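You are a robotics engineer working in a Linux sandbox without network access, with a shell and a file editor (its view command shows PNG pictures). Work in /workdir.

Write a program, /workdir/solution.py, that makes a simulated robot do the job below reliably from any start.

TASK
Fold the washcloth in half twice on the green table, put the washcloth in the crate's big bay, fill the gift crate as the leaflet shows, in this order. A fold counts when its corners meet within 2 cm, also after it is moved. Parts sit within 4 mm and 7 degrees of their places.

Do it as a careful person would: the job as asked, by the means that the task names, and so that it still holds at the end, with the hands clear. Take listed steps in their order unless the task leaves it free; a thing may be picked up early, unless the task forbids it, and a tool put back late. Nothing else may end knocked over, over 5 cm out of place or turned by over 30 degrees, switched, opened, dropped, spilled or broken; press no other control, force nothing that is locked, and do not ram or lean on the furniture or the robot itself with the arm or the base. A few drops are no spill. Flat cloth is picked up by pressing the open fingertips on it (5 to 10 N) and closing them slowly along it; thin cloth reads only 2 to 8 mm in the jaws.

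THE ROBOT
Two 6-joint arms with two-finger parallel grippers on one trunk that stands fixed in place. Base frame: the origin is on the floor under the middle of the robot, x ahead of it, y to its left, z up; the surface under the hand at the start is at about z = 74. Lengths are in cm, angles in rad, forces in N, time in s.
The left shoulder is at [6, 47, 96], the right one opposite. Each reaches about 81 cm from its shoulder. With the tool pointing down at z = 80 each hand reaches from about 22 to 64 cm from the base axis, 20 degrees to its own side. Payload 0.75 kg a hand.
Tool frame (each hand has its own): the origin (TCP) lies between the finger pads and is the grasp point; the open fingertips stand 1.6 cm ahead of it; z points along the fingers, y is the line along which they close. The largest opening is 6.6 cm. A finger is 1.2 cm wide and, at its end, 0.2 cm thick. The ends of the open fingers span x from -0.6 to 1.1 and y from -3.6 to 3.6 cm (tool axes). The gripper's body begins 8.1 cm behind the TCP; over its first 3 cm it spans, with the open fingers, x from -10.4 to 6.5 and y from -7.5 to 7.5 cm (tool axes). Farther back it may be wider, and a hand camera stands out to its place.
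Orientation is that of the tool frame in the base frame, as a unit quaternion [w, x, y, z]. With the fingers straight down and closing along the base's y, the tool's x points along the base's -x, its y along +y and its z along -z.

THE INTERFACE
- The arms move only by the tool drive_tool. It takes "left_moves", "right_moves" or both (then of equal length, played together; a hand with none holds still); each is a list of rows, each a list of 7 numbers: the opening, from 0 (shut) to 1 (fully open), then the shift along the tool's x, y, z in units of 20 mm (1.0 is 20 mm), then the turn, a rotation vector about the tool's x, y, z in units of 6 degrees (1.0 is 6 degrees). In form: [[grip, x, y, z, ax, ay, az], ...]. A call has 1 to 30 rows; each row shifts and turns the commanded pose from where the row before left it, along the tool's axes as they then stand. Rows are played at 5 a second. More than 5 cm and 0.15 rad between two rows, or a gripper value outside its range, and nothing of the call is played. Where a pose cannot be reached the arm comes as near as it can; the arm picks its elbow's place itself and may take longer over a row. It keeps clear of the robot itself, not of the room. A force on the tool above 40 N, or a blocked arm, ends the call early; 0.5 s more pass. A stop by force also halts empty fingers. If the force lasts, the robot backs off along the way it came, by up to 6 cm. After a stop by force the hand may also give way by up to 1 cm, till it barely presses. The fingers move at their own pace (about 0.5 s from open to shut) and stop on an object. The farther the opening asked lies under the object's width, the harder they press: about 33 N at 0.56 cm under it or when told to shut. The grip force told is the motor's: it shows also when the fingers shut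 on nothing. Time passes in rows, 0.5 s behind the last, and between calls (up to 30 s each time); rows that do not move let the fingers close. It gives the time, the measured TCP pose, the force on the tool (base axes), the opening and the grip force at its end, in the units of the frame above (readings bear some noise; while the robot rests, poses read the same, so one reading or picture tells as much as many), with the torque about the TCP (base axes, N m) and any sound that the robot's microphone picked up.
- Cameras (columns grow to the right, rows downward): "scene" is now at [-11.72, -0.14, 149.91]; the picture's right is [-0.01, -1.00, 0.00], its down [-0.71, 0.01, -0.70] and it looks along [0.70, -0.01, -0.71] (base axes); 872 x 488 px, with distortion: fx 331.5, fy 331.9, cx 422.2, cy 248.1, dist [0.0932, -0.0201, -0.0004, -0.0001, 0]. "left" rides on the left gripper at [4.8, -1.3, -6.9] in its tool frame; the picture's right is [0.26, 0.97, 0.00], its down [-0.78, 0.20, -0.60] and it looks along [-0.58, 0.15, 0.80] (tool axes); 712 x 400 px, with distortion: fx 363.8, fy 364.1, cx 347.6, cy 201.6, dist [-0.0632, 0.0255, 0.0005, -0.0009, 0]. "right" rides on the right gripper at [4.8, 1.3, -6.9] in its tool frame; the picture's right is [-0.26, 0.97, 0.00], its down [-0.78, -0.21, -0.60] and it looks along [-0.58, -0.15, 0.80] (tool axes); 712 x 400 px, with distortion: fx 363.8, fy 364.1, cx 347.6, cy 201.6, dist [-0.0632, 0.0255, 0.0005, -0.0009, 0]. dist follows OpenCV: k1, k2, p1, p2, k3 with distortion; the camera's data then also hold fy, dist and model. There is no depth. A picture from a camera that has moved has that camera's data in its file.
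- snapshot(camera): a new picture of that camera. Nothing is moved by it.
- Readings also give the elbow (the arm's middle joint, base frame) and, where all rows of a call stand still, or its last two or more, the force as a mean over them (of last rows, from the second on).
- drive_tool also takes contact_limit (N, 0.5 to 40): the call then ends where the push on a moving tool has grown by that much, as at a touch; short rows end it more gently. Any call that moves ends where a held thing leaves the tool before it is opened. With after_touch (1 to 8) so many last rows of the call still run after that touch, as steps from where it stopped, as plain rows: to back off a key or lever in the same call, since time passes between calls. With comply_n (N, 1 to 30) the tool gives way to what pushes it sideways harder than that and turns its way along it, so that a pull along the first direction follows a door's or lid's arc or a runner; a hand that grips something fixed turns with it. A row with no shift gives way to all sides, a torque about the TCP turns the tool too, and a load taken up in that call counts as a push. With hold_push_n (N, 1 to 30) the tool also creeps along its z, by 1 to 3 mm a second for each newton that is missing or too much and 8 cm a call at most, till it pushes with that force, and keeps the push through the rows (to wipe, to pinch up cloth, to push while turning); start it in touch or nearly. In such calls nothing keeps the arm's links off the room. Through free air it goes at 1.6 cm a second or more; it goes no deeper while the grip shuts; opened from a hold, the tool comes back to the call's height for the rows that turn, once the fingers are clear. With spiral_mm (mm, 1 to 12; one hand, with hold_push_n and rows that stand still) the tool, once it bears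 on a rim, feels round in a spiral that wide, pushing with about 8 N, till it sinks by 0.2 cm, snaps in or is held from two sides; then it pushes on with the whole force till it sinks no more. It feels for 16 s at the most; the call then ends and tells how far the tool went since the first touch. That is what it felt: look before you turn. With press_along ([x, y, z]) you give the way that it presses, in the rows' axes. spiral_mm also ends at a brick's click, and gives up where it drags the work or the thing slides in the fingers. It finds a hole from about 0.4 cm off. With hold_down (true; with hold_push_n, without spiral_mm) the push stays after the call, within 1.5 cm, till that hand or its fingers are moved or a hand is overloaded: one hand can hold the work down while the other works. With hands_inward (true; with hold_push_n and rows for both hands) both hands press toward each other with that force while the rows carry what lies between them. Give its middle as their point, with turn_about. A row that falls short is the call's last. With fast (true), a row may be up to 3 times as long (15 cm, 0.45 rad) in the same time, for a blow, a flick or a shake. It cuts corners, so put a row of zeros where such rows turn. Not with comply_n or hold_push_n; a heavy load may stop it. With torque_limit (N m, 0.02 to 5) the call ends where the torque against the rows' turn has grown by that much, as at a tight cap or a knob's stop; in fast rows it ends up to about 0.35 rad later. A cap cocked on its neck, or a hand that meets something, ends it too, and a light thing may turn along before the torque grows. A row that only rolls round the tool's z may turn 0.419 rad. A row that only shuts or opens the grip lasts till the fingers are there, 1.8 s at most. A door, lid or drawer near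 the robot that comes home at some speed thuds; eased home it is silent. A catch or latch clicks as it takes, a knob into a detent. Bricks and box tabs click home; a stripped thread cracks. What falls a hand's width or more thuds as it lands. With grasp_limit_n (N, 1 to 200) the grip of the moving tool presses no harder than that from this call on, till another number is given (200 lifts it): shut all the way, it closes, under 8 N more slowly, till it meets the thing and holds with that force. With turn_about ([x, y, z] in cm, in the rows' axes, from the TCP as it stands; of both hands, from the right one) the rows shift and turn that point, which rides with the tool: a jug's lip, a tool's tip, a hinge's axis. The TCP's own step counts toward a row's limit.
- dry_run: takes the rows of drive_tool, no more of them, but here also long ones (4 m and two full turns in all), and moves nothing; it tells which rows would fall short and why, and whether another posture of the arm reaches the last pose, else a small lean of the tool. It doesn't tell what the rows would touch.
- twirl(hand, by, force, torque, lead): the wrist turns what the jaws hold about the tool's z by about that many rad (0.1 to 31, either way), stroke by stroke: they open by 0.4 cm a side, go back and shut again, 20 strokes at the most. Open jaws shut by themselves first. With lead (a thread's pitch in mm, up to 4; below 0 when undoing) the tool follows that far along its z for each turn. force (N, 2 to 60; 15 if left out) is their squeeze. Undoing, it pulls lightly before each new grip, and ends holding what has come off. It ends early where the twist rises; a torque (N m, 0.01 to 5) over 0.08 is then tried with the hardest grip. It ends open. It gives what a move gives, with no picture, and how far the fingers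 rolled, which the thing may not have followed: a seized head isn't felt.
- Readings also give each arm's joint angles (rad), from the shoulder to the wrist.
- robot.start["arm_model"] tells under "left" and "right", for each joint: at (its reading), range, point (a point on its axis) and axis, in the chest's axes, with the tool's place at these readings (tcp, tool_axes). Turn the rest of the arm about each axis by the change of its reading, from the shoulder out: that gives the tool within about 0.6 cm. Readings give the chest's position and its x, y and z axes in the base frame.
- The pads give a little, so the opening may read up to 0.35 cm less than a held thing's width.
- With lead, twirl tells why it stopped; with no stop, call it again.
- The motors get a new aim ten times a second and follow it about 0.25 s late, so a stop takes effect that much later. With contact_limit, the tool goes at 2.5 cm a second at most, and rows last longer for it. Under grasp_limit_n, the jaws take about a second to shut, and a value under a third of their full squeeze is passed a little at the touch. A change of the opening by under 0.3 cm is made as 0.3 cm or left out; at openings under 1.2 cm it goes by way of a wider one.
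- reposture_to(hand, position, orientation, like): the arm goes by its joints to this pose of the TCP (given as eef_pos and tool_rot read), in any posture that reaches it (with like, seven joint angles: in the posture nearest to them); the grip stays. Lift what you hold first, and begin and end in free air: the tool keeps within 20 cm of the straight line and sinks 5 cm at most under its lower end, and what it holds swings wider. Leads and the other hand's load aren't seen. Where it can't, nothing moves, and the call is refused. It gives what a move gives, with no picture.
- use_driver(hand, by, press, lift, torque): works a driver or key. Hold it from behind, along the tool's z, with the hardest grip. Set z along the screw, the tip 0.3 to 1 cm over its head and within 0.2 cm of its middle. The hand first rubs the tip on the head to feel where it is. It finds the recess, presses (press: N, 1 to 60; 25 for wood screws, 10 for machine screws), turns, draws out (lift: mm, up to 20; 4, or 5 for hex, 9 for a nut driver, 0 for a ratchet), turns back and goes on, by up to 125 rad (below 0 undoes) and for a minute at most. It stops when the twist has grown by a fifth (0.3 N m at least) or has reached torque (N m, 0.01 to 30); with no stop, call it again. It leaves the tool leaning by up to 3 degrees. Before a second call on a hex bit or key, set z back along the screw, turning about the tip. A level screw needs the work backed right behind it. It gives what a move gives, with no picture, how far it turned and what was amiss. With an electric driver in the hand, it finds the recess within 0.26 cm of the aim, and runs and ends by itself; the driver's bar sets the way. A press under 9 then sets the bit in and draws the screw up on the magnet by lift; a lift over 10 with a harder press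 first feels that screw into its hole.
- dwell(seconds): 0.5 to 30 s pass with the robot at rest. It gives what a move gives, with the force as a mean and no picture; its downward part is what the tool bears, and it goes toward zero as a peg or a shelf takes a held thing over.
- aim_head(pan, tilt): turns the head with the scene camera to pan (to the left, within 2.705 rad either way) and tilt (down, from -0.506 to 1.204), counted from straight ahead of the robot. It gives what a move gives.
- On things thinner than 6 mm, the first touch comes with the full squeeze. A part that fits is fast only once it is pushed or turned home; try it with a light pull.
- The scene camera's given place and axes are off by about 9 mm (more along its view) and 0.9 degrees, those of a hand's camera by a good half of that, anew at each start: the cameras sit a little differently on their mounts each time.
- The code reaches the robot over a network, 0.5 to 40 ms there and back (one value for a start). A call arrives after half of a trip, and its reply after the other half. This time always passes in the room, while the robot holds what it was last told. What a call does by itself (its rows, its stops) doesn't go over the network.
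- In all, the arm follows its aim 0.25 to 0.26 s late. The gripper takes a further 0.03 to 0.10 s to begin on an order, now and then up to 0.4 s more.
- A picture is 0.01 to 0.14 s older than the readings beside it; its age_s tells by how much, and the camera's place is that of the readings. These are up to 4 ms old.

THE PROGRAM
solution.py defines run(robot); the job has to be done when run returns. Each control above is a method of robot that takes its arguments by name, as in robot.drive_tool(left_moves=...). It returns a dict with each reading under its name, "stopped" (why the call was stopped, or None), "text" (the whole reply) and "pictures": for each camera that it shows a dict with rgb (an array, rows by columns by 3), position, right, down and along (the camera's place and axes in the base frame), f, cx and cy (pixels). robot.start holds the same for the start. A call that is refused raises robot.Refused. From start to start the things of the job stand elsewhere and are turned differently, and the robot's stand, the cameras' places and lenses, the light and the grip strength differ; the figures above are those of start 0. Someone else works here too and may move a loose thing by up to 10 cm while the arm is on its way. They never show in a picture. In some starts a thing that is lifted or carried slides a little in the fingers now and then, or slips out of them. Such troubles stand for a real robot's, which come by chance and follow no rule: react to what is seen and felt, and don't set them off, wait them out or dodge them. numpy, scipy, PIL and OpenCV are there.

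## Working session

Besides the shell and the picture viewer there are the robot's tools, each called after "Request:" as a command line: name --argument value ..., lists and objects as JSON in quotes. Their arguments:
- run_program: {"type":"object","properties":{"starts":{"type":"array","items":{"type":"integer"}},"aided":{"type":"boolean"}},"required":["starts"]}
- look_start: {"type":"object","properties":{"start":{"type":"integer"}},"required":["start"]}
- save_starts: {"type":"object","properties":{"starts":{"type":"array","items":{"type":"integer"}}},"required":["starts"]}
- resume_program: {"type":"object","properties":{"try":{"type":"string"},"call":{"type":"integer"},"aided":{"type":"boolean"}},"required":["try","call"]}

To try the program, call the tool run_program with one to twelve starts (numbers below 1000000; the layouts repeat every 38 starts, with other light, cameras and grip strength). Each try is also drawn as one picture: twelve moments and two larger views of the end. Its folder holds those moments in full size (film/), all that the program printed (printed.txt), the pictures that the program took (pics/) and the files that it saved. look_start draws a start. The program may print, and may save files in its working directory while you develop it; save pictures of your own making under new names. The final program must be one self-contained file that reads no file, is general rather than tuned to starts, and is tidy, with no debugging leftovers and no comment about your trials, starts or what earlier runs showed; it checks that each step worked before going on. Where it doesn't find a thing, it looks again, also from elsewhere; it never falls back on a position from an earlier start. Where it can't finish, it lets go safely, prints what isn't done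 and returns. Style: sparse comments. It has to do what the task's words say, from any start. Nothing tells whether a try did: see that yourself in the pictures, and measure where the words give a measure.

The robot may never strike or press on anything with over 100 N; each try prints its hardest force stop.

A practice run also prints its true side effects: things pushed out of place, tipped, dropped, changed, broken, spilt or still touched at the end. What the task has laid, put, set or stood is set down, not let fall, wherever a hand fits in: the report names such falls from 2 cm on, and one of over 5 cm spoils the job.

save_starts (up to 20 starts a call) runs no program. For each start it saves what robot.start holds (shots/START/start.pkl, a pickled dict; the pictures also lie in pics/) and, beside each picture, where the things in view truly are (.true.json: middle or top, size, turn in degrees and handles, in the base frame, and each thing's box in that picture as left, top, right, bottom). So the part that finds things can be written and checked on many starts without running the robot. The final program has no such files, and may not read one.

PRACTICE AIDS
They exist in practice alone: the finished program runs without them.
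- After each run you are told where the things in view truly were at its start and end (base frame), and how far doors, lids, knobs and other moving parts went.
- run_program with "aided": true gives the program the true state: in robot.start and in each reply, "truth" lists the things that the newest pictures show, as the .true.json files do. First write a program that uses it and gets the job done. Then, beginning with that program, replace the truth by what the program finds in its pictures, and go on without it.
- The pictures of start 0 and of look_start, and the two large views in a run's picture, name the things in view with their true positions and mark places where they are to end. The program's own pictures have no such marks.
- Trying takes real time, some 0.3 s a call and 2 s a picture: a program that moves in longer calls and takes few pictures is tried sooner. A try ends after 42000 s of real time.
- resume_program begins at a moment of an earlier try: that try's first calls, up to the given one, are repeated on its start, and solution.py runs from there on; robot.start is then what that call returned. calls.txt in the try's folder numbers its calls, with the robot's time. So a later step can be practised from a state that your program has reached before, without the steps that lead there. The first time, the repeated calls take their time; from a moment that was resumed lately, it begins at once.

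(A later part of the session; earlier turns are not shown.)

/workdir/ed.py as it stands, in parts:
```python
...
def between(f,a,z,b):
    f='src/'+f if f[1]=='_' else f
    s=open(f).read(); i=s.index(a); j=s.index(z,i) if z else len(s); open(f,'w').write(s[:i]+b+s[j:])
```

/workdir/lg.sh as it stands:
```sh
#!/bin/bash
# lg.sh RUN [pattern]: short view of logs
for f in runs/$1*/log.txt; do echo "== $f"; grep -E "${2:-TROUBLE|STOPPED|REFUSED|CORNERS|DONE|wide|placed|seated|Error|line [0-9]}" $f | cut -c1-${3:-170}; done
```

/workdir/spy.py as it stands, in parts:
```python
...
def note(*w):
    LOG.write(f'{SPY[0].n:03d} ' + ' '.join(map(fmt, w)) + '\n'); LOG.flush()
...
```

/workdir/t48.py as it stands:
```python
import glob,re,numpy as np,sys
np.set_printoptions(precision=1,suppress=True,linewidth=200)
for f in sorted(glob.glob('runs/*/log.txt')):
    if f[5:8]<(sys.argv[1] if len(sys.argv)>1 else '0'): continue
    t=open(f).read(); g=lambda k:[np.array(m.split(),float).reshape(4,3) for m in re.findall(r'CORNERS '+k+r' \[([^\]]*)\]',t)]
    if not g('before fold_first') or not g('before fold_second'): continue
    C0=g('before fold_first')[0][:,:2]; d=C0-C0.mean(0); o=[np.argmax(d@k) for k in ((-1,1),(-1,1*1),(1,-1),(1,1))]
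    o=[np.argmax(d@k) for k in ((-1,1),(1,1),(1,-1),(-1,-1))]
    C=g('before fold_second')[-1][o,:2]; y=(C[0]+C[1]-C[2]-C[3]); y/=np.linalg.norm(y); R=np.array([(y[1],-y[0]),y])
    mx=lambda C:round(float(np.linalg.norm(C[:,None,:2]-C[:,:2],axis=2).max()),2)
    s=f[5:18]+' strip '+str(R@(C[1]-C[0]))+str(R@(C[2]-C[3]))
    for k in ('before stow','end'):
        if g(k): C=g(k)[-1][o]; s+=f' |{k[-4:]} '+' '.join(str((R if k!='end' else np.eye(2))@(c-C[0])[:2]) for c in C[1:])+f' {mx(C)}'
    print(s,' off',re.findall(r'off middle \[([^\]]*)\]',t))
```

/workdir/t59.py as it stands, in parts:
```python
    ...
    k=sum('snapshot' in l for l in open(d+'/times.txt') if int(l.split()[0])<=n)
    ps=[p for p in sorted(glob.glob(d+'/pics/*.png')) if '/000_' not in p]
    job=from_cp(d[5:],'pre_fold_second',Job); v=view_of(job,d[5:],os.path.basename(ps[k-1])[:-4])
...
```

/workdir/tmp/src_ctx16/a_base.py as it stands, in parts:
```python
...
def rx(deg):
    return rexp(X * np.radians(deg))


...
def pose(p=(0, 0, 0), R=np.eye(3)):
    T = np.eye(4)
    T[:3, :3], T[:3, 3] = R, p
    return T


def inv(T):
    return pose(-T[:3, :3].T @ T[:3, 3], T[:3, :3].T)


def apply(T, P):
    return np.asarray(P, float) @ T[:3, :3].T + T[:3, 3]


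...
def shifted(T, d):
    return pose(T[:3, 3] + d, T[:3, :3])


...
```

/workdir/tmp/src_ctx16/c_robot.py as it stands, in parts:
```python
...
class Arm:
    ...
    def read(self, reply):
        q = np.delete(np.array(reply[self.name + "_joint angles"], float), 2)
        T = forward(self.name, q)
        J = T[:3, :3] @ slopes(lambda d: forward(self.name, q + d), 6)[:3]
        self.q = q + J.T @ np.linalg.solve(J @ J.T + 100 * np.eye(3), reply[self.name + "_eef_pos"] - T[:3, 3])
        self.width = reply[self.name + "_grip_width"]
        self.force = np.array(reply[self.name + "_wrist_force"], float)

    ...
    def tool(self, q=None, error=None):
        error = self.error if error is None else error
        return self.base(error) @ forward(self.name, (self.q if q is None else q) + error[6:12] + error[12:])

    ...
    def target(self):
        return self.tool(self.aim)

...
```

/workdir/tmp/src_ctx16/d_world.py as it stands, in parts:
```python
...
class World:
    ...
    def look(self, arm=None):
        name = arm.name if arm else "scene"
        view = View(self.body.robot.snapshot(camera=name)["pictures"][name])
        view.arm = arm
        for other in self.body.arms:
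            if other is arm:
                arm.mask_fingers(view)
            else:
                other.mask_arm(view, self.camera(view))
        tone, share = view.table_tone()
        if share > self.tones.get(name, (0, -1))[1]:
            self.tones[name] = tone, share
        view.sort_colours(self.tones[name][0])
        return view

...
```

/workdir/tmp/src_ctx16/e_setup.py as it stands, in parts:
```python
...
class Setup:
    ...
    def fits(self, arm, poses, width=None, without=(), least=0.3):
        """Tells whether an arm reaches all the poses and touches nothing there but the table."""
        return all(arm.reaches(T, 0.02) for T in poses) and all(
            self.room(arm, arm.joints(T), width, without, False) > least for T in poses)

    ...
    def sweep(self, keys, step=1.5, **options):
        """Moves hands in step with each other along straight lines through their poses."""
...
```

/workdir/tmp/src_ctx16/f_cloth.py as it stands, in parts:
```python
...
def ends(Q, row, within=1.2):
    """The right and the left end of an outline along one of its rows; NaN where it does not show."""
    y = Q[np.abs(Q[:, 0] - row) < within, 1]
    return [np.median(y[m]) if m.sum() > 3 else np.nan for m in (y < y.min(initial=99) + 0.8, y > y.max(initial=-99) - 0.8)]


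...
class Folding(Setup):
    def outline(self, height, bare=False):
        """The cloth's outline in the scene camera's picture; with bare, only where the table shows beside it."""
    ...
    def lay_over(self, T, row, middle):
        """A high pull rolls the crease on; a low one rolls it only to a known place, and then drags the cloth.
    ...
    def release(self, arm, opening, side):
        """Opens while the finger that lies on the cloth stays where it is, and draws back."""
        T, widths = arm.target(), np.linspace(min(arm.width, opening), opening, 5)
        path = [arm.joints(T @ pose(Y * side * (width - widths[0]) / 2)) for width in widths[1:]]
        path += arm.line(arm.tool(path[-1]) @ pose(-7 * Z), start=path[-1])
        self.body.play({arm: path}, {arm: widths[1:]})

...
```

```bash
cd /workdir && cat > tmp/e.py <<'EOF'
from ed import *
f='f_cloth.py'
between(f,'    def lay_over(self, T, row, middle):','    def release(self','''    def lay_over(self, T, row, middle):
        """A high pull rolls the crease on; a low one rolls it only to a known place, and then drags the cloth.
        From that place a last, measured high pull brings the ends together."""
        arm = self.right

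        def pull(y, z=0):
            for roll in (0, 4, 8):
                U = shifted(arm.target() @ pose(1.6 * Z, rx(-roll)) @ pose(-1.6 * Z), T[:3, :3] @ (0, y + roll / 20, z))
                if self.fits(arm, [U @ pose(2.2 * Y)], 1, least=0):
                    self.body.note("pull", y, z, roll)
                    return not self.sweep({arm: [U]}, 0.6)
            return False

        def measure():
            Q = apply(inv(T), self.outline(1.2, bare=True))
            return ends(Q[Q[:, 1] < middle + 4], row - 1, 4)[0] - middle, ends(Q, row - 3, 2.5)[1]

        def taken_up():
            return apply(inv(T) @ arm.tool(), 1.6 * Z) @ (0, 1, 0.33)

        crease, first = measure()
        self.body.note("crease high", crease, first)
        for _ in range(5):
            if not crease < -0.5 or not pull(min(-crease, 1.0)):
                break
            crease = measure()[0]
            self.body.note("crease high", crease)
        pull(0.4, -2)
        if crease < 0.1:
            for _ in range(5):
                if not pull(0.8) or not measure()[1] - first < 0.2:
                    break
            goal = taken_up() + 0.8
            self.body.note("tip low", apply(inv(T) @ arm.tool(), 1.6 * Z))
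            pull(-0.1, 2)
            for _ in range(3):
                self.body.note("tip high", apply(inv(T) @ arm.tool(), 1.6 * Z), goal - taken_up())
                if goal - taken_up() < 0.08 or not pull(goal - taken_up()):
                    break
            self.body.note("tip top", apply(inv(T) @ arm.tool(), 1.6 * Z), goal - taken_up())
            pull(0.5, -2)
            self.body.note("tip end", apply(inv(T) @ arm.tool(), 1.6 * Z))

''')
EOF
python3 -c "exec(open('tmp/e.py').read())"; grep -n "def release" -B3 src/f_cloth.py; sed -n '/def sweep/,/^    def /p' src/e_setup.py; ./build.sh spy.py kit.py full.py lab2.py m35.py
```

```text
308-            pull(0.5, -2)
309-            self.body.note("tip end", apply(inv(T) @ arm.tool(), 1.6 * Z))
310-
311:    def release(self, arm, opening, side):
    def sweep(self, keys, step=1.5, **options):
        """Moves hands in step with each other along straight lines through their poses."""
        paths = {arm: [] for arm in keys}
        for legs in zip(*(zip([arm.target(), *poses], poses) for arm, poses in keys.items())):
            moves = np.array([untwist(inv(A) @ B) for A, B in legs])
            n = int(max(np.linalg.norm(moves[:, :3], axis=1).max() / step,
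                        np.linalg.norm(moves[:, 3:], axis=1).max() / 0.12)) + 1
            for arm, (A, B) in zip(keys, legs):
                paths[arm] += [arm.joints(blend(A, B, (i + 1) / n)) for i in range(n)]
        return self.body.play(paths, **options)

    def park(self, *arms):
2511 solution.py
```

Request:
run_program --starts '[77,118,95,100,75,102,85]' --aided true

```text
start 77: the program ran to its end; ended at 138 s after 95 calls; force stops 0; side effects: none; picture: runs/097_start77/film.png
truly, at the start (base frame, cm): washcloth middle [42.2, 5.2, 74.4], its own corners [[27.4, 20.0, 74.3], [27.2, -9.4, 74.3], [56.5, -9.3, 74.4], [57.2, 19.6, 74.3]], 100% lying open; green table top [65.5, -3.0, 74.0], turned -90.0 degrees; crate's big bay top [38.3, -23.3, 74.6], turned -90.0 degrees; long divider middle [45.6, 32.4, 76.5], turned -94.0 degrees; short divider middle [41.3, 36.0, 76.5], turned -94.0 degrees; short divider middle [36.8, 36.3, 76.5], turned -94.0 degrees; gift card middle [38.3, 25.7, 77.2], turned -94.0 degrees; bath oil bottle middle [66.1, -30.2, 78.9], turned -20.0 degrees; bath foam bottle middle [55.2, -48.0, 78.9], turned 92.0 degrees; bath salt jar middle [75.2, -31.2, 77.7], turned 9.0 degrees; body scrub jar middle [67.7, -40.3, 77.7], turned 106.0 degrees; body butter jar middle [62.2, -20.0, 77.2], turned 94.0 degrees; clay mask jar middle [67.8, -52.2, 77.2], turned 135.0 degrees; lane divider middle [61.0, -80.5, 76.9], turned -90.0 degrees; divider rack middle [41.1, 32.8, 74.7], turned -94.0 degrees; lane divider middle [61.0, -85.5, 76.9], turned -90.0 degrees
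truly, at the end (base frame, cm): washcloth middle [40.0, -22.3, 75.9], its own corners [[46.9, -16.4, 74.9], [47.1, -16.3, 76.7], [47.3, -15.1, 76.0], [47.6, -15.2, 75.4]], 25% lying open; green table top [65.5, -3.0, 74.0], turned -90.0 degrees; crate's big bay top [38.3, -24.6, 74.6], turned -90.0 degrees; long divider middle [45.6, 32.4, 76.5], turned -94.0 degrees; short divider middle [41.3, 36.0, 76.5], turned -94.0 degrees; short divider middle [36.8, 36.3, 76.5], turned -94.0 degrees; gift card middle [38.3, 25.7, 77.2], turned -94.0 degrees; bath oil bottle middle [66.1, -30.2, 78.9], turned -20.0 degrees; bath foam bottle middle [55.2, -48.0, 78.9], turned 92.0 degrees; bath salt jar middle [75.2, -31.2, 77.7], turned 9.0 degrees; body scrub jar middle [67.7, -40.3, 77.7], turned 106.0 degrees; body butter jar middle [62.2, -20.0, 77.2], turned 94.0 degrees; clay mask jar middle [67.8, -52.2, 77.2], turned 135.0 degrees; gift crate middle [38.0, -31.3, 76.6], turned -90.0 degrees; divider rack middle [41.1, 32.8, 74.7], turned -94.0 degrees

start 118: the program ran to its end; ended at 142 s after 93 calls; force stops 0; side effects: none; picture: runs/097_start118/film.png
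truly, at the start (base frame, cm): washcloth middle [50.5, -4.3, 74.4], its own corners [[34.8, 9.6, 74.3], [36.4, -19.7, 74.3], [65.6, -18.0, 74.4], [64.6, 11.0, 74.3]], 99% lying open; green table top [65.5, -13.0, 74.0], turned -90.0 degrees; crate's big bay top [38.3, -33.3, 74.6], turned -90.0 degrees; long divider middle [44.8, 26.4, 76.5], turned -66.0 degrees; short divider middle [39.4, 27.5, 76.5], turned -66.0 degrees; short divider middle [35.3, 25.6, 76.5], turned -66.0 degrees; gift card middle [41.6, 17.1, 77.2], turned -66.0 degrees; bath oil bottle middle [69.8, -46.2, 78.9], turned -117.0 degrees; bath foam bottle middle [53.4, -24.4, 78.9], turned -78.0 degrees; bath salt jar middle [74.1, -35.9, 77.7], turned 129.0 degrees; body scrub jar middle [54.3, -49.1, 77.7], turned -89.0 degrees; body butter jar middle [64.6, -26.0, 77.2], turned -66.0 degrees; clay mask jar middle [62.9, -36.8, 77.2], turned -95.0 degrees; gift crate middle [38.0, -40.0, 76.6], turned -90.0 degrees; divider rack middle [40.7, 24.5, 74.7], turned -66.0 degrees
truly, at the end (base frame, cm): washcloth middle [40.2, -31.2, 76.0], its own corners [[46.9, -23.9, 75.0], [47.2, -25.3, 76.8], [47.1, -24.0, 76.1], [47.3, -24.2, 75.5]], 24% lying open; green table top [65.5, -13.0, 74.0], turned -90.0 degrees; crate's big bay top [38.3, -33.3, 74.6], turned -90.0 degrees; long divider middle [44.8, 26.4, 76.5], turned -66.0 degrees; short divider middle [39.4, 27.5, 76.5], turned -66.0 degrees; short divider middle [35.3, 25.6, 76.5], turned -66.0 degrees; gift card middle [41.6, 17.1, 77.2], turned -66.0 degrees; bath oil bottle middle [69.8, -46.2, 78.9], turned -117.0 degrees; bath foam bottle middle [53.4, -24.4, 78.9], turned -78.0 degrees; bath salt jar middle [74.1, -35.9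, 77.7], turned 129.0 degrees; body scrub jar middle [54.3, -49.1, 77.7], turned -89.0 degrees; body butter jar middle [64.6, -26.0, 77.2], turned -66.0 degrees; clay mask jar middle [62.9, -36.8, 77.2], turned -95.0 degrees; gift crate middle [38.0, -40.0, 76.6], turned -90.0 degrees; divider rack middle [40.7, 24.5, 74.7], turned -66.0 degrees

start 95: the program ran to its end; ended at 142 s after 91 calls; force stops 0; side effects: none; picture: runs/097_start95/film.png
truly, at the start (base frame, cm): washcloth middle [42.4, 6.2, 74.4], its own corners [[28.4, 21.7, 74.3], [26.7, -7.7, 74.3], [55.9, -9.2, 74.4], [58.1, 19.7, 74.3]], 99% lying open; green table top [65.5, -3.0, 74.0], turned -90.0 degrees; crate's big bay top [38.3, -23.3, 74.6], turned -90.0 degrees; long divider middle [44.6, 37.1, 76.5], turned -55.0 degrees; short divider middle [39.1, 37.1, 76.5], turned -55.0 degrees; short divider middle [35.4, 34.5, 76.5], turned -55.0 degrees; gift card middle [43.3, 27.4, 77.2], turned -55.0 degrees; bath oil bottle middle [72.3, -46.7, 78.9], turned 131.0 degrees; bath foam bottle middle [60.9, -18.0, 78.9], turned 154.0 degrees; bath salt jar middle [65.5, -27.9, 77.7], turned -113.0 degrees; body scrub jar middle [57.5, -41.0, 77.7], turned -82.0 degrees; body butter jar middle [75.8, -37.5, 77.2], turned -140.0 degrees; clay mask jar middle [57.9, -30.1, 77.2], turned 91.0 degrees; gift crate middle [38.0, -30.0, 76.6], turned -90.0 degrees; divider rack middle [40.9, 34.5, 74.7], turned -55.0 degrees
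truly, at the end (base frame, cm): washcloth middle [40.2, -20.9, 75.9], its own corners [[46.6, -14.0, 75.4], [47.1, -14.9, 77.2], [47.1, -13.8, 76.9], [46.9, -13.8, 76.3]], 24% lying open; green table top [65.5, -3.0, 74.0], turned -90.0 degrees; crate's big bay top [38.3, -23.3, 74.6], turned -90.0 degrees; long divider middle [44.6, 37.1, 76.5], turned -55.0 degrees; short divider middle [39.1, 37.1, 76.5], turned -55.0 degrees; short divider middle [35.4, 34.5, 76.5], turned -55.0 degrees; gift card middle [43.3, 27.4, 77.2], turned -55.0 degrees; bath oil bottle middle [72.3, -46.7, 78.9], turned 131.0 degrees; bath foam bottle middle [60.9, -18.0, 78.9], turned 154.0 degrees; bath salt jar middle [65.5, -27.9, 77.7], turned -113.0 degrees; body scrub jar middle [57.5, -41.0, 77.7], turned -82.0 degrees; body butter jar middle [75.8, -37.5, 77.2], turned -140.0 degrees; clay mask jar middle [57.9, -30.1, 77.2], turned 91.0 degrees; divider rack middle [40.9, 34.5, 74.7], turned -55.0 degrees; gift crate middle [38.0, -30.0, 76.6], turned -90.0 degrees

start 100: the program ran to its end; ended at 131 s after 87 calls; force stops 0; side effects: none; picture: runs/097_start100/film.png
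truly, at the start (base frame, cm): washcloth middle [49.2, 5.4, 74.4], its own corners [[34.4, 20.2, 74.3], [34.3, -9.2, 74.3], [63.5, -9.1, 74.4], [64.2, 19.9, 74.3]], 99% lying open; green table top [65.5, -3.0, 74.0], turned -90.0 degrees; crate's big bay top [38.3, -23.3, 74.6], turned -90.0 degrees; long divider middle [43.2, 34.3, 76.5], turned -115.0 degrees; short divider middle [40.5, 39.1, 76.5], turned -115.0 degrees; short divider middle [36.5, 41.1, 76.5], turned -115.0 degrees; gift card middle [34.1, 30.7, 77.2], turned -115.0 degrees; bath oil bottle middle [58.0, -41.8, 78.9], turned -51.0 degrees; bath foam bottle middle [70.1, -35.9, 78.9], turned 2.0 degrees; bath salt jar middle [61.8, -17.0, 77.7], turned 1.0 degrees; body scrub jar middle [69.2, -26.1, 77.7], turned 60.0 degrees; body butter jar middle [54.7, -23.3, 77.2], turned -86.0 degrees; clay mask jar middle [59.1, -30.8, 77.2], turned 101.0 degrees; gift crate middle [38.0, -30.0, 76.6], turned -90.0 degrees; divider rack middle [39.2, 36.2, 74.7], turned -115.0 degrees
truly, at the end (base frame, cm): washcloth middle [40.4, -20.9, 75.9], its own corners [[46.7, -14.0, 75.5], [47.0, -14.8, 77.5], [47.1, -13.8, 77.6], [47.1, -13.8, 76.7]], 24% lying open; green table top [65.5, -3.0, 74.0], turned -90.0 degrees; crate's big bay top [38.3, -23.3, 74.6], turned -90.0 degrees; long divider middle [43.2, 34.3, 76.5], turned -115.0 degrees; short divider middle [40.5, 39.1, 76.5], turned -115.0 degrees; short divider middle [36.5, 41.1, 76.5], turned -115.0 degrees; gift card middle [34.1, 30.7, 77.2], turned -115.0 degrees; bath oil bottle middle [58.0, -41.8, 78.9], turned -51.0 degrees; bath foam bottle middle [70.1, -35.9, 78.9], turned 2.0 degrees; bath salt jar middle [61.8, -17.0, 77.7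], turned 1.0 degrees; body scrub jar middle [69.2, -26.1, 77.7], turned 60.0 degrees; body butter jar middle [54.7, -23.3, 77.2], turned -86.0 degrees; clay mask jar middle [59.1, -30.8, 77.2], turned 101.0 degrees; divider rack middle [39.2, 36.2, 74.7], turned -115.0 degrees; gift crate middle [38.0, -30.0, 76.6], turned -90.0 degrees

start 75: the program ran to its end; ended at 132 s after 92 calls; force stops 0; side effects: none; picture: runs/097_start75/film.png
truly, at the start (base frame, cm): washcloth middle [50.8, 3.9, 74.4], its own corners [[36.1, 18.9, 74.3], [35.7, -10.5, 74.3], [64.9, -10.8, 74.4], [65.9, 18.2, 74.3]], 98% lying open; green table top [65.5, -3.0, 74.0], turned -90.0 degrees; crate's big bay top [38.3, -23.3, 74.6], turned -90.0 degrees; long divider middle [46.0, 37.0, 76.5], turned -95.0 degrees; short divider middle [41.8, 40.6, 76.5], turned -95.0 degrees; short divider middle [37.3, 41.0, 76.5], turned -95.0 degrees; gift card middle [38.7, 30.4, 77.2], turned -95.0 degrees; bath oil bottle middle [53.9, -50.1, 78.9], turned -19.0 degrees; bath foam bottle middle [67.9, -11.6, 78.9], turned 15.0 degrees; bath salt jar middle [69.6, -43.3, 77.7], turned -5.0 degrees; body scrub jar middle [55.7, -19.5, 77.7], turned -147.0 degrees; body butter jar middle [62.9, -34.1, 77.2], turned 149.0 degrees; clay mask jar middle [65.0, -23.5, 77.2], turned 123.0 degrees; gift crate middle [38.0, -30.0, 76.6], turned -90.0 degrees; divider rack middle [41.5, 37.4, 74.7], turned -95.0 degrees
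truly, at the end (base frame, cm): washcloth middle [40.2, -21.0, 76.2], its own corners [[47.3, -15.4, 74.9], [45.3, -14.8, 77.8], [47.3, -13.8, 78.2], [47.6, -14.1, 75.5]], 24% lying open; green table top [65.5, -3.0, 74.0], turned -90.0 degrees; crate's big bay top [38.3, -23.3, 74.6], turned -90.0 degrees; long divider middle [46.0, 37.0, 76.5], turned -95.0 degrees; short divider middle [41.8, 40.6, 76.5], turned -95.0 degrees; short divider middle [37.3, 41.0, 76.5], turned -95.0 degrees; gift card middle [38.7, 30.4, 77.2], turned -95.0 degrees; bath oil bottle middle [53.9, -50.1, 78.9], turned -19.0 degrees; bath foam bottle middle [67.9, -11.6, 78.9], turned 15.0 degrees; bath salt jar middle [69.6, -43.3, 77.7], turned -5.0 degrees; body scrub jar middle [55.7, -19.5, 77.7], turned -147.0 degrees; body butter jar middle [62.9, -34.1, 77.2], turned 149.0 degrees; clay mask jar middle [65.0, -23.5, 77.2], turned 123.0 degrees; divider rack middle [41.5, 37.4, 74.7], turned -95.0 degrees; gift crate middle [38.0, -30.0, 76.6], turned -90.0 degrees

start 102: the program ran to its end; ended at 136 s after 87 calls; force stops 0; side effects: none; picture: runs/097_start102/film.png
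truly, at the start (base frame, cm): washcloth middle [44.5, -5.7, 74.4], its own corners [[29.9, 9.4, 74.3], [29.3, -20.0, 74.3], [58.5, -20.5, 74.4], [59.7, 8.5, 74.3]], 100% lying open; green table top [65.5, -13.0, 74.0], turned -90.0 degrees; crate's big bay top [38.3, -33.3, 74.6], turned -90.0 degrees; long divider middle [40.3, 28.5, 76.5], turned -86.0 degrees; short divider middle [35.6, 31.4, 76.5], turned -86.0 degrees; short divider middle [31.1, 31.0, 76.5], turned -86.0 degrees; gift card middle [34.1, 20.8, 77.2], turned -86.0 degrees; bath oil bottle middle [66.7, -34.1, 78.9], turned -150.0 degrees; bath foam bottle middle [65.0, -25.6, 78.9], turned 150.0 degrees; bath salt jar middle [75.6, -42.3, 77.7], turned 21.0 degrees; body scrub jar middle [56.0, -50.1, 77.7], turned -22.0 degrees; body butter jar middle [58.2, -34.7, 77.2], turned -111.0 degrees; clay mask jar middle [66.9, -46.7, 77.2], turned 20.0 degrees; gift crate middle [38.0, -40.0, 76.6], turned -90.0 degrees; divider rack middle [35.8, 28.2, 74.7], turned -86.0 degrees
truly, at the end (base frame, cm): washcloth middle [40.0, -31.2, 75.9], its own corners [[46.4, -24.1, 74.9], [47.4, -25.4, 76.7], [47.4, -24.3, 76.0], [47.3, -24.4, 75.4]], 25% lying open; green table top [65.5, -13.0, 74.0], turned -90.0 degrees; crate's big bay top [38.3, -33.3, 74.6], turned -90.0 degrees; long divider middle [40.3, 28.5, 76.5], turned -86.0 degrees; short divider middle [35.6, 31.4, 76.5], turned -86.0 degrees; short divider middle [31.1, 31.0, 76.5], turned -86.0 degrees; gift card middle [34.1, 20.8, 77.2], turned -86.0 degrees; bath oil bottle middle [66.7, -34.1, 78.9], turned -150.0 degrees; bath foam bottle middle [65.0, -25.6, 78.9], turned 150.0 degrees; bath salt jar middle [75.6, -42.3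, 77.7], turned 21.0 degrees; body scrub jar middle [56.0, -50.1, 77.7], turned -22.0 degrees; body butter jar middle [58.2, -34.7, 77.2], turned -111.0 degrees; clay mask jar middle [66.9, -46.7, 77.2], turned 20.0 degrees; gift crate middle [38.0, -40.0, 76.6], turned -90.0 degrees; divider rack middle [35.8, 28.2, 74.7], turned -86.0 degrees

start 85: the program ran to its end; ended at 140 s after 92 calls; force stops 0; side effects: none; picture: runs/097_start85/film.png
truly, at the start (base frame, cm): washcloth middle [52.3, 4.4, 74.4], its own corners [[37.0, 18.7, 74.3], [37.8, -10.8, 74.3], [67.1, -9.7, 74.4], [66.8, 19.2, 74.3]], 99% lying open; green table top [65.5, -3.0, 74.0], turned -90.0 degrees; crate's big bay top [38.3, -23.3, 74.6], turned -90.0 degrees; long divider middle [36.9, 36.1, 76.5], turned -105.0 degrees; short divider middle [33.4, 40.3, 76.5], turned -105.0 degrees; short divider middle [29.0, 41.5, 76.5], turned -105.0 degrees; gift card middle [28.6, 30.8, 77.2], turned -105.0 degrees; bath oil bottle middle [73.3, -49.4, 78.9], turned 125.0 degrees; bath foam bottle middle [61.6, -18.0, 78.9], turned -129.0 degrees; bath salt jar middle [66.3, -39.7, 77.7], turned -68.0 degrees; body scrub jar middle [55.2, -39.1, 77.7], turned -110.0 degrees; body butter jar middle [55.4, -27.1, 77.2], turned -136.0 degrees; clay mask jar middle [65.3, -30.4, 77.2], turned -25.0 degrees; gift crate middle [38.0, -30.0, 76.6], turned -90.0 degrees; divider rack middle [32.5, 37.2, 74.7], turned -105.0 degrees
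truly, at the end (base frame, cm): washcloth middle [39.9, -20.8, 76.0], its own corners [[46.9, -15.0, 74.9], [46.6, -14.9, 76.9], [47.5, -13.9, 76.0], [47.6, -13.9, 75.4]], 23% lying open; green table top [65.5, -3.0, 74.0], turned -90.0 degrees; crate's big bay top [38.3, -23.3, 74.6], turned -90.0 degrees; long divider middle [36.9, 36.1, 76.5], turned -105.0 degrees; short divider middle [33.4, 40.3, 76.5], turned -105.0 degrees; short divider middle [29.0, 41.5, 76.5], turned -105.0 degrees; gift card middle [28.6, 30.8, 77.2], turned -105.0 degrees; bath oil bottle middle [73.3, -49.4, 78.9], turned 125.0 degrees; bath foam bottle middle [61.6, -18.0, 78.9], turned -129.0 degrees; bath salt jar middle [66.3, -39.7, 77.7], turned -68.0 degrees; body scrub jar middle [55.2, -39.1, 77.7], turned -110.0 degrees; body butter jar middle [55.4, -27.1, 77.2], turned -136.0 degrees; clay mask jar middle [65.3, -30.4, 77.2], turned -25.0 degrees; divider rack middle [32.5, 37.2, 74.7], turned -105.0 degrees; gift crate middle [38.0, -30.0, 76.6], turned -90.0 degrees
```

```bash
cd /workdir; python3 t48.py 097 | cut -c1-150; ./lg.sh 097 "tip (low|high|top|end)" 100; ./lg.sh 097_start75 "REL|pinch|lifted|trailing|crease" 220
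```

```text
097_start100/ strip [0.7 1.1][0.3 1.3] |stow [0.7 1. ] [0.4 1.3] [0.1 0. ] 1.36 |end [0.4 0.2] [0.4 0.2] [ 0.3 -0.8] 1.0  off ['0.14 0.33']
097_start102/ strip [0.8 1.1][0.4 1.2] |stow [0.7 1. ] [0.8 0.8] [ 0.6 -0.3] 1.3 |end [ 0.9 -0.3] [ 1.  -0.2] [ 1.  -1.3] 1.64  off ['0.06 0.2 ']
097_start118/ strip [0.6 1.1][0.4 1.3] |stow [0.7 1.1] [0.3 1.3] [0.2 0. ] 1.33 |end [ 0.4 -0.3] [ 0.2 -0.1] [ 0.3 -1.4] 1.43  off ['0.14 0.14']
097_start75/l strip [0.8 1.2][0.6 1.5] |stow [0.8 1.1] [0.4 2.7] [-1.5  1.2] 2.73 |end [0.3 1.3] [0.  1.6] [-2.   0.6] 2.4  off ['0.01 0.21']
097_start77/l strip [0.7 1.1][0.5 1.3] |stow [0.7 1.1] [0.4 1.1] [0.1 0.3] 1.3 |end [0.7 1.2] [0.4 1.3] [0.2 0.1] 1.39  off ['0.08 0.12']
097_start85/l strip [0.9 1.1][0.6 1.3] |stow [0.9 1.1] [0.5 1.2] [-0.1  0.3] 1.42 |end [0.7 1.1] [0.6 1.1] [-0.3  0.1] 1.41  off ['0.09 0.11']
097_start95/l strip [0.6 1. ][0.3 1.2] |stow [0.6 1.1] [0.4 1.2] [0. 0.] 1.26 |end [0.3 0.2] [0.5 0.2] [ 0.5 -0.9] 1.12  off ['0.23 0.34']
== runs/097_start100/log.txt
059 tip low [1.83 9.88 2.74]
060 tip high [1.68 9.77 4.27] 0.40
061 tip high [ 1.75 10.2   4.7 ] -0.17
061 tip top [ 1.75 10.2   4.7 ] -0.17
062 tip end [ 1.77 10.72  2.77]
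== runs/097_start102/log.txt
059 tip low [ 1.8  10.15  2.6 ]
060 tip high [ 1.66 10.17  4.35] 0.21
061 tip high [ 1.81 10.17  4.51] 0.16
062 tip high [ 1.74 10.37  4.55] -0.06
062 tip top [ 1.74 10.37  4.55] -0.06
063 tip end [ 1.77 10.93  2.61]
== runs/097_start118/log.txt
062 tip low [1.92 9.77 2.69]
063 tip high [1.83 9.76 4.36] 0.26
064 tip high [1.67 9.9  4.42] 0.10
065 tip high [ 1.76 10.08  4.64] -0.15
065 tip top [ 1.76 10.08  4.64] -0.15
066 tip end [ 1.87 10.62  2.73]
== runs/097_start75/log.txt
063 tip low [ 1.75 10.62  2.71]
064 tip high [ 1.68 10.55  4.29] 0.35
065 tip high [ 1.78 10.87  4.68] -0.11
065 tip top [ 1.78 10.87  4.68] -0.11
066 tip end [ 1.7  11.44  2.75]
== runs/097_start77/log.txt
066 tip low [ 1.97 10.19  2.61]
067 tip high [ 1.81 10.    4.27] 0.43
068 tip high [ 1.84 10.51  4.65] -0.19
068 tip top [ 1.84 10.51  4.65] -0.19
069 tip end [ 1.89 11.13  2.76]
== runs/097_start85/log.txt
062 tip low [ 1.72 10.15  2.65]
063 tip high [ 1.64 10.07  4.14] 0.39
064 tip high [ 1.77 10.43  4.66] -0.14
064 tip top [ 1.77 10.43  4.66] -0.14
065 tip end [ 1.72 11.04  2.67]
== runs/097_start95/log.txt
061 tip low [1.65 9.76 2.65]
062 tip high [1.55 9.71 4.16] 0.35
063 tip high [ 1.6  10.06  4.58] -0.14
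063 tip top [ 1.6  10.06  4.58] -0.14
064 tip end [ 1.68 10.66  2.68]
== runs/097_start75/log.txt
030 pinch None (([-0.6   0.7   0.13] 0.39) ([-0.65 -0.24  0.12] 0.39))
033 lifted None (0.39 0.39)
050 pinch None (([-0.62  0.36  0.06] 0.63))
052 lifted None (0.60)
056 LO tip [1.73 8.2  4.67] crease -0.70 left 15.21 true [14.19 15.32] [5.71 6.68 7.8 ] [2.43 6.07 5.  ]
056 crease high -0.70 15.21
058 LO tip [1.73 8.83 4.69] crease -0.53 left 15.21 true [14.19 15.32] [5.68 7.38 7.9 ] [2.41 6.67 5.  ]
058 crease high -0.53
060 LO tip [1.68 9.43 4.61] crease -0.24 left 15.22 true [14.19 15.32] [5.66 7.98 7.8 ] [2.39 7.27 4.9 ]
060 crease high -0.24
063 LO tip [ 1.75 10.62  2.71] crease 0.22 left 15.58 true [14.59 15.82] [5.61 9.48 6.2 ] [2.34 8.46 3.3 ]
067 LO tip [ 1.7  11.44  2.75] crease 1.10 left 15.59 true [14.59 15.72] [ 5.58 10.28  6.2 ] [2.41 9.37 3.3 ]
079 pinch None (([-0.75  1.35  0.33] 1.47))
081 lifted None (1.41)
086 trailing [ 7.32 29.28  1.3 ] 19.02
088 REL held [ 8.71 14.52  0.9 ] top [-2.    0.81  3.2 ] 3rd [0.01 1.6  3.3 ] 2nd [0.31 1.3  0.6 ] xy 2.35 3d 3.86 w 1.38
092 REL end [ 8.71 14.52  0.9 ] top [-2.    0.61  2.9 ] 3rd [0.01 1.6  3.3 ] 2nd [0.31 1.3  0.6 ] xy 2.40 3d 3.67 w 6.45
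```

```bash
cd /workdir; ls runs/097_start75/pics | grep scene.png | tr '\n' ' '; ./lg.sh 097_start77 "LO tip|drawn|pinch" 200; ./lg.sh 097_start75 "drawn" 200; grep -h "LO tip" runs/097*/log.txt | awk 'NR<60' | cut -c1-130 | grep -E " 4\.[3-9][0-9 ]\] crease"
```

```text
000_scene.png 008_scene.png 026_scene.png 027_scene.png 033_scene.png 042_scene.png 049_scene.png 050_scene.png 057_scene.png 065_scene.png 067_scene.png 069_scene.png 071_scene.png 074_scene.png 078_scene.png 082_scene.png 083_scene.png 089_scene.png 097_scene.png 098_scene.png 100_scene.png 102_scene.png 105_scene.png 106_scene.png == runs/097_start77/log.txt
036 pinch None (([-0.8   1.05  0.03] 0.36) ([-0.75 -0.45  0.19] 0.38))
055 pinch None (([-0.66  0.5   0.01] 0.72))
059 drawn [-0.03  1.92  0.    0.    0.   -0.02] 1.13 -15.51 0.01 0.60
061 LO tip [1.92 8.19 4.68] crease -0.24 left 15.19 true [14.01 15.23] [6.86 8.62 7.6 ] [4.71 5.78 3.5 ]
064 LO tip [1.9  9.42 2.58] crease -0.11 left 15.24 true [14.21 15.42] [ 6.63 10.22  5.7 ] [4.9  6.58 2.5 ]
066 LO tip [ 1.97 10.19  2.61] crease 0.55 left 15.92 true [15.11 16.22] [ 6.72 11.02  5.7 ] [4.98 7.38 2.5 ]
070 LO tip [ 1.89 11.13  2.76] crease 0.72 left 15.98 true [15.11 16.22] [ 6.6  12.11  5.9 ] [4.96 8.38 2.5 ]
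082 pinch None (([-1.06  1.55  0.68] 1.22))
== runs/097_start75/log.txt
054 drawn [-0.    2.07  0.    0.    0.   -0.05] 1.14 -15.49 0.02 0.36
054 LO tip [1.7  7.94 4.73] crease -0.62 left 15.16 true [14.22 15.36] [6.32 7.64 7.6 ] [3.81 5.52 3.1 ]
056 LO tip [1.75 8.62 4.65] crease -0.39 left 15.17 true [14.22 15.36] [6.28 8.44 7.6 ] [3.88 6.32 3.1 ]
054 LO tip [1.68 8.09 4.68] crease -0.37 left 15.16 true [14. 15.] [6.72 8.3  7.8 ] [4.61 5.51 3.6 ]
057 LO tip [1.95 7.96 4.69] crease -0.54 left 15.25 true [14.31 15.42] [7.37 8.42 7.3 ] [5.   5.89 3.1 ]
059 LO tip [1.91 8.5  4.6 ] crease -0.34 left 15.25 true [14.31 15.42] [7.37 9.02 7.2 ] [5.   6.39 3.  ]
056 LO tip [1.73 8.2  4.67] crease -0.70 left 15.21 true [14.19 15.32] [5.71 6.68 7.8 ] [2.43 6.07 5.  ]
058 LO tip [1.73 8.83 4.69] crease -0.53 left 15.21 true [14.19 15.32] [5.68 7.38 7.9 ] [2.41 6.67 5.  ]
060 LO tip [1.68 9.43 4.61] crease -0.24 left 15.22 true [14.19 15.32] [5.66 7.98 7.8 ] [2.39 7.27 4.9 ]
061 LO tip [1.92 8.19 4.68] crease -0.24 left 15.19 true [14.01 15.23] [6.86 8.62 7.6 ] [4.71 5.78 3.5 ]
057 LO tip [1.75 8.11 4.71] crease -0.39 left 15.25 true [14.5  15.55] [6.59 9.22 7.8 ] [4.05 5.7  4.2 ]
056 LO tip [1.59 8.1  4.67] crease -0.54 left 15.16 true [13.97 15.  ] [6.81 7.78 7.5 ] [4.5  5.29 3.2 ]
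058 LO tip [1.6  8.6  4.64] crease -0.39 left 15.16 true [13.97 15.  ] [6.88 8.38 7.5 ] [4.58 5.79 3.2 ]
```

```bash
cd /workdir && python3 - <<'EOF'
import cv2,numpy as np,glob
def row(run,names):
    return np.hstack([cv2.resize(cv2.imread(f'runs/{run}/pics/{n}_scene.png')[215:335,330:490],None,fx=2.4,fy=2.4,interpolation=cv2.INTER_CUBIC) for n in names])
print([f[-13:-10] for f in sorted(glob.glob('runs/097_start100/pics/*scene.png'))])
cv2.imwrite('tmp/m.png',np.vstack([row('097_start75',['065','067','074','078','082'])]))
EOF
ls runs/097_start100/pics | grep scene.png | tr '\n' ' '
```

```text
['000', '008', '026', '027', '033', '042', '050', '051', '054', '062', '064', '066', '069', '073', '077', '078', '083', '091', '092', '094', '096', '099', '100']
000_scene.png 008_scene.png 026_scene.png 027_scene.png 033_scene.png 042_scene.png 050_scene.png 051_scene.png 054_scene.png 062_scene.png 064_scene.png 066_scene.png 069_scene.png 073_scene.png 077_scene.png 078_scene.png 083_scene.png 091_scene.png 092_scene.png 094_scene.png 096_scene.png 099_scene.png 100_scene.png 
```

View /workdir/tmp/m.png

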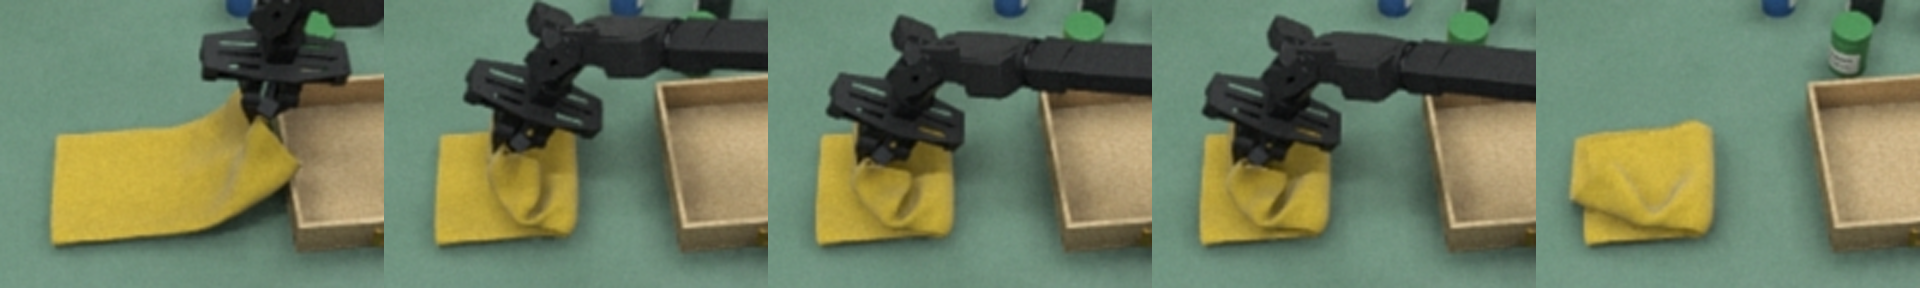

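```bash
cd /workdir && cat > t68.py <<'EOF'
import cv2,numpy as np,glob,re,sys,json
# t68.py RUN... : scene crops of the second fold
rows=[]
for run in sys.argv[1:]:
    d=glob.glob('runs/'+run+'*')[0]; t=open(d+'/log.txt').read()
    calls=[l.split() for l in open(d+'/calls.txt')]; snaps=[int(c[0]) for c in calls if c[0].isdigit() and c[3]=='snapshot']
    pics=sorted(f for f in glob.glob(d+'/pics/*.png') if not f.split('/')[-1].startswith('000'))
    n=int(re.findall(r'(\d+) drawn \[',t)[0]); k=[i for i,s in enumerate(snaps) if s<=n][-1]
    e=int(re.findall(r'(\d+) CORNERS before stow',t)[0]); ke=[i for i,s in enumerate(snaps) if s<=e][-1]
    ims=[]
    for i in (k-2,k,k+1,ke-2,ke):
        im=cv2.imread(pics[i]); hsv=cv2.cvtColor(im,cv2.COLOR_BGR2HSV); m=(hsv[...,0]>20)&(hsv[...,0]<32)&(hsv[...,1]>170)
        m[:200]=0; v,u=np.nonzero(m); cu,cv=(int(np.median(u))+10,int(np.median(v))-12) if len(u) else (400,280)
        c=cv2.resize(im[cv-45:cv+45,cu-65:cu+65],None,fx=2.4,fy=2.4,interpolation=cv2.INTER_CUBIC); cv2.putText(c,run+' '+pics[i][-13:-10],(3,14),0,.45,(0,0,255),1); ims.append(c)
    rows.append(np.hstack(ims))
cv2.imwrite('tmp/m.png',np.vstack(rows))
EOF
python3 t68.py 097_start75 097_start100 097_start77 097_start95
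```

```text
(no output)
```

View /workdir/tmp/m.png

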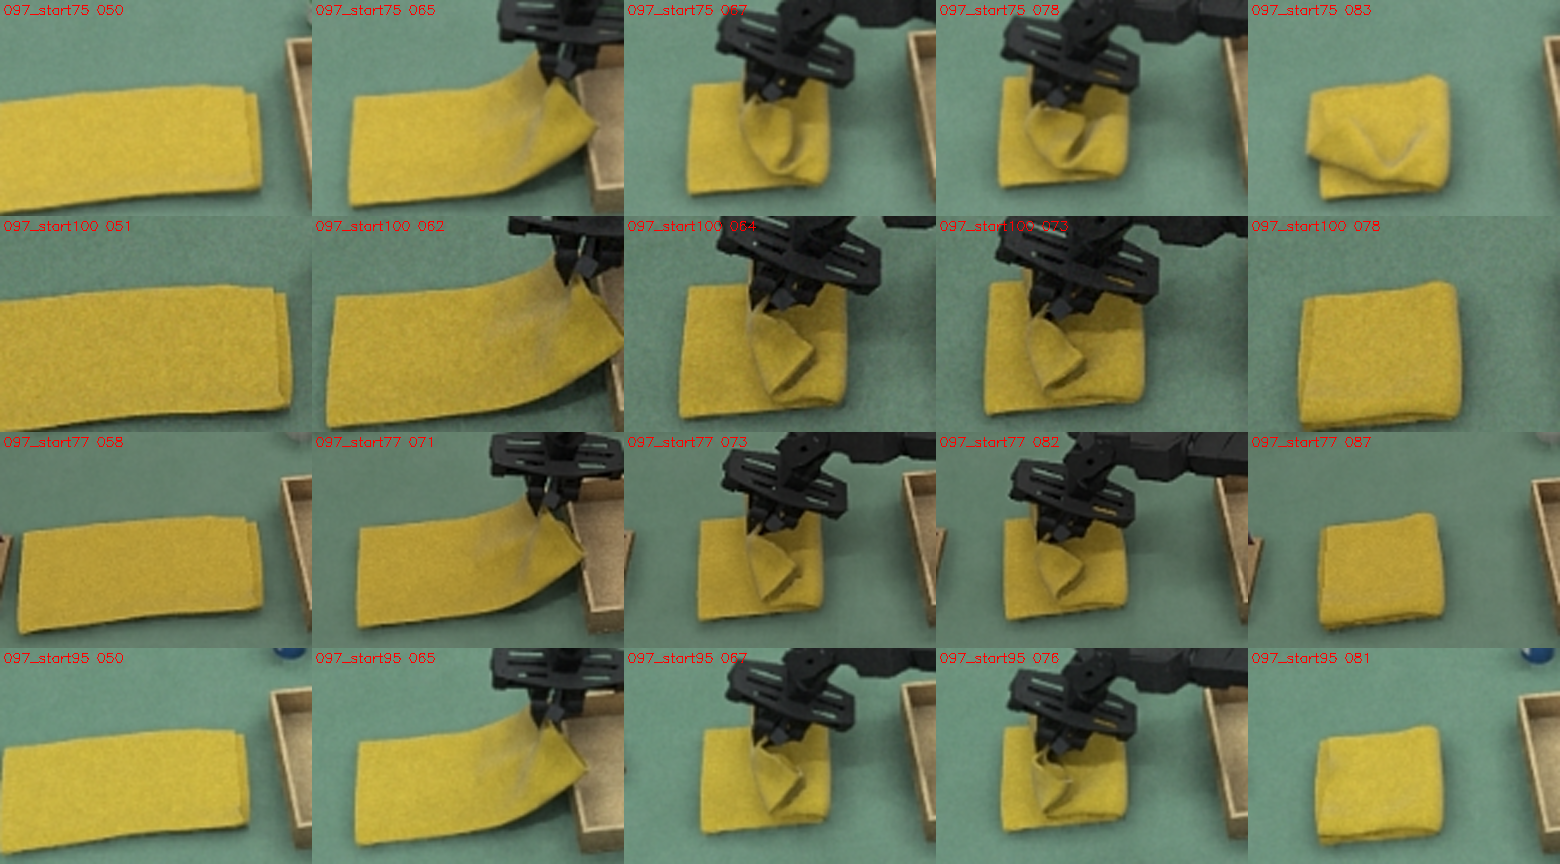

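```bash
cd /workdir && python3 t68.py 091_start56 080_start65 085_start52 087_start60 080_start38
```

```text
(no output)
```

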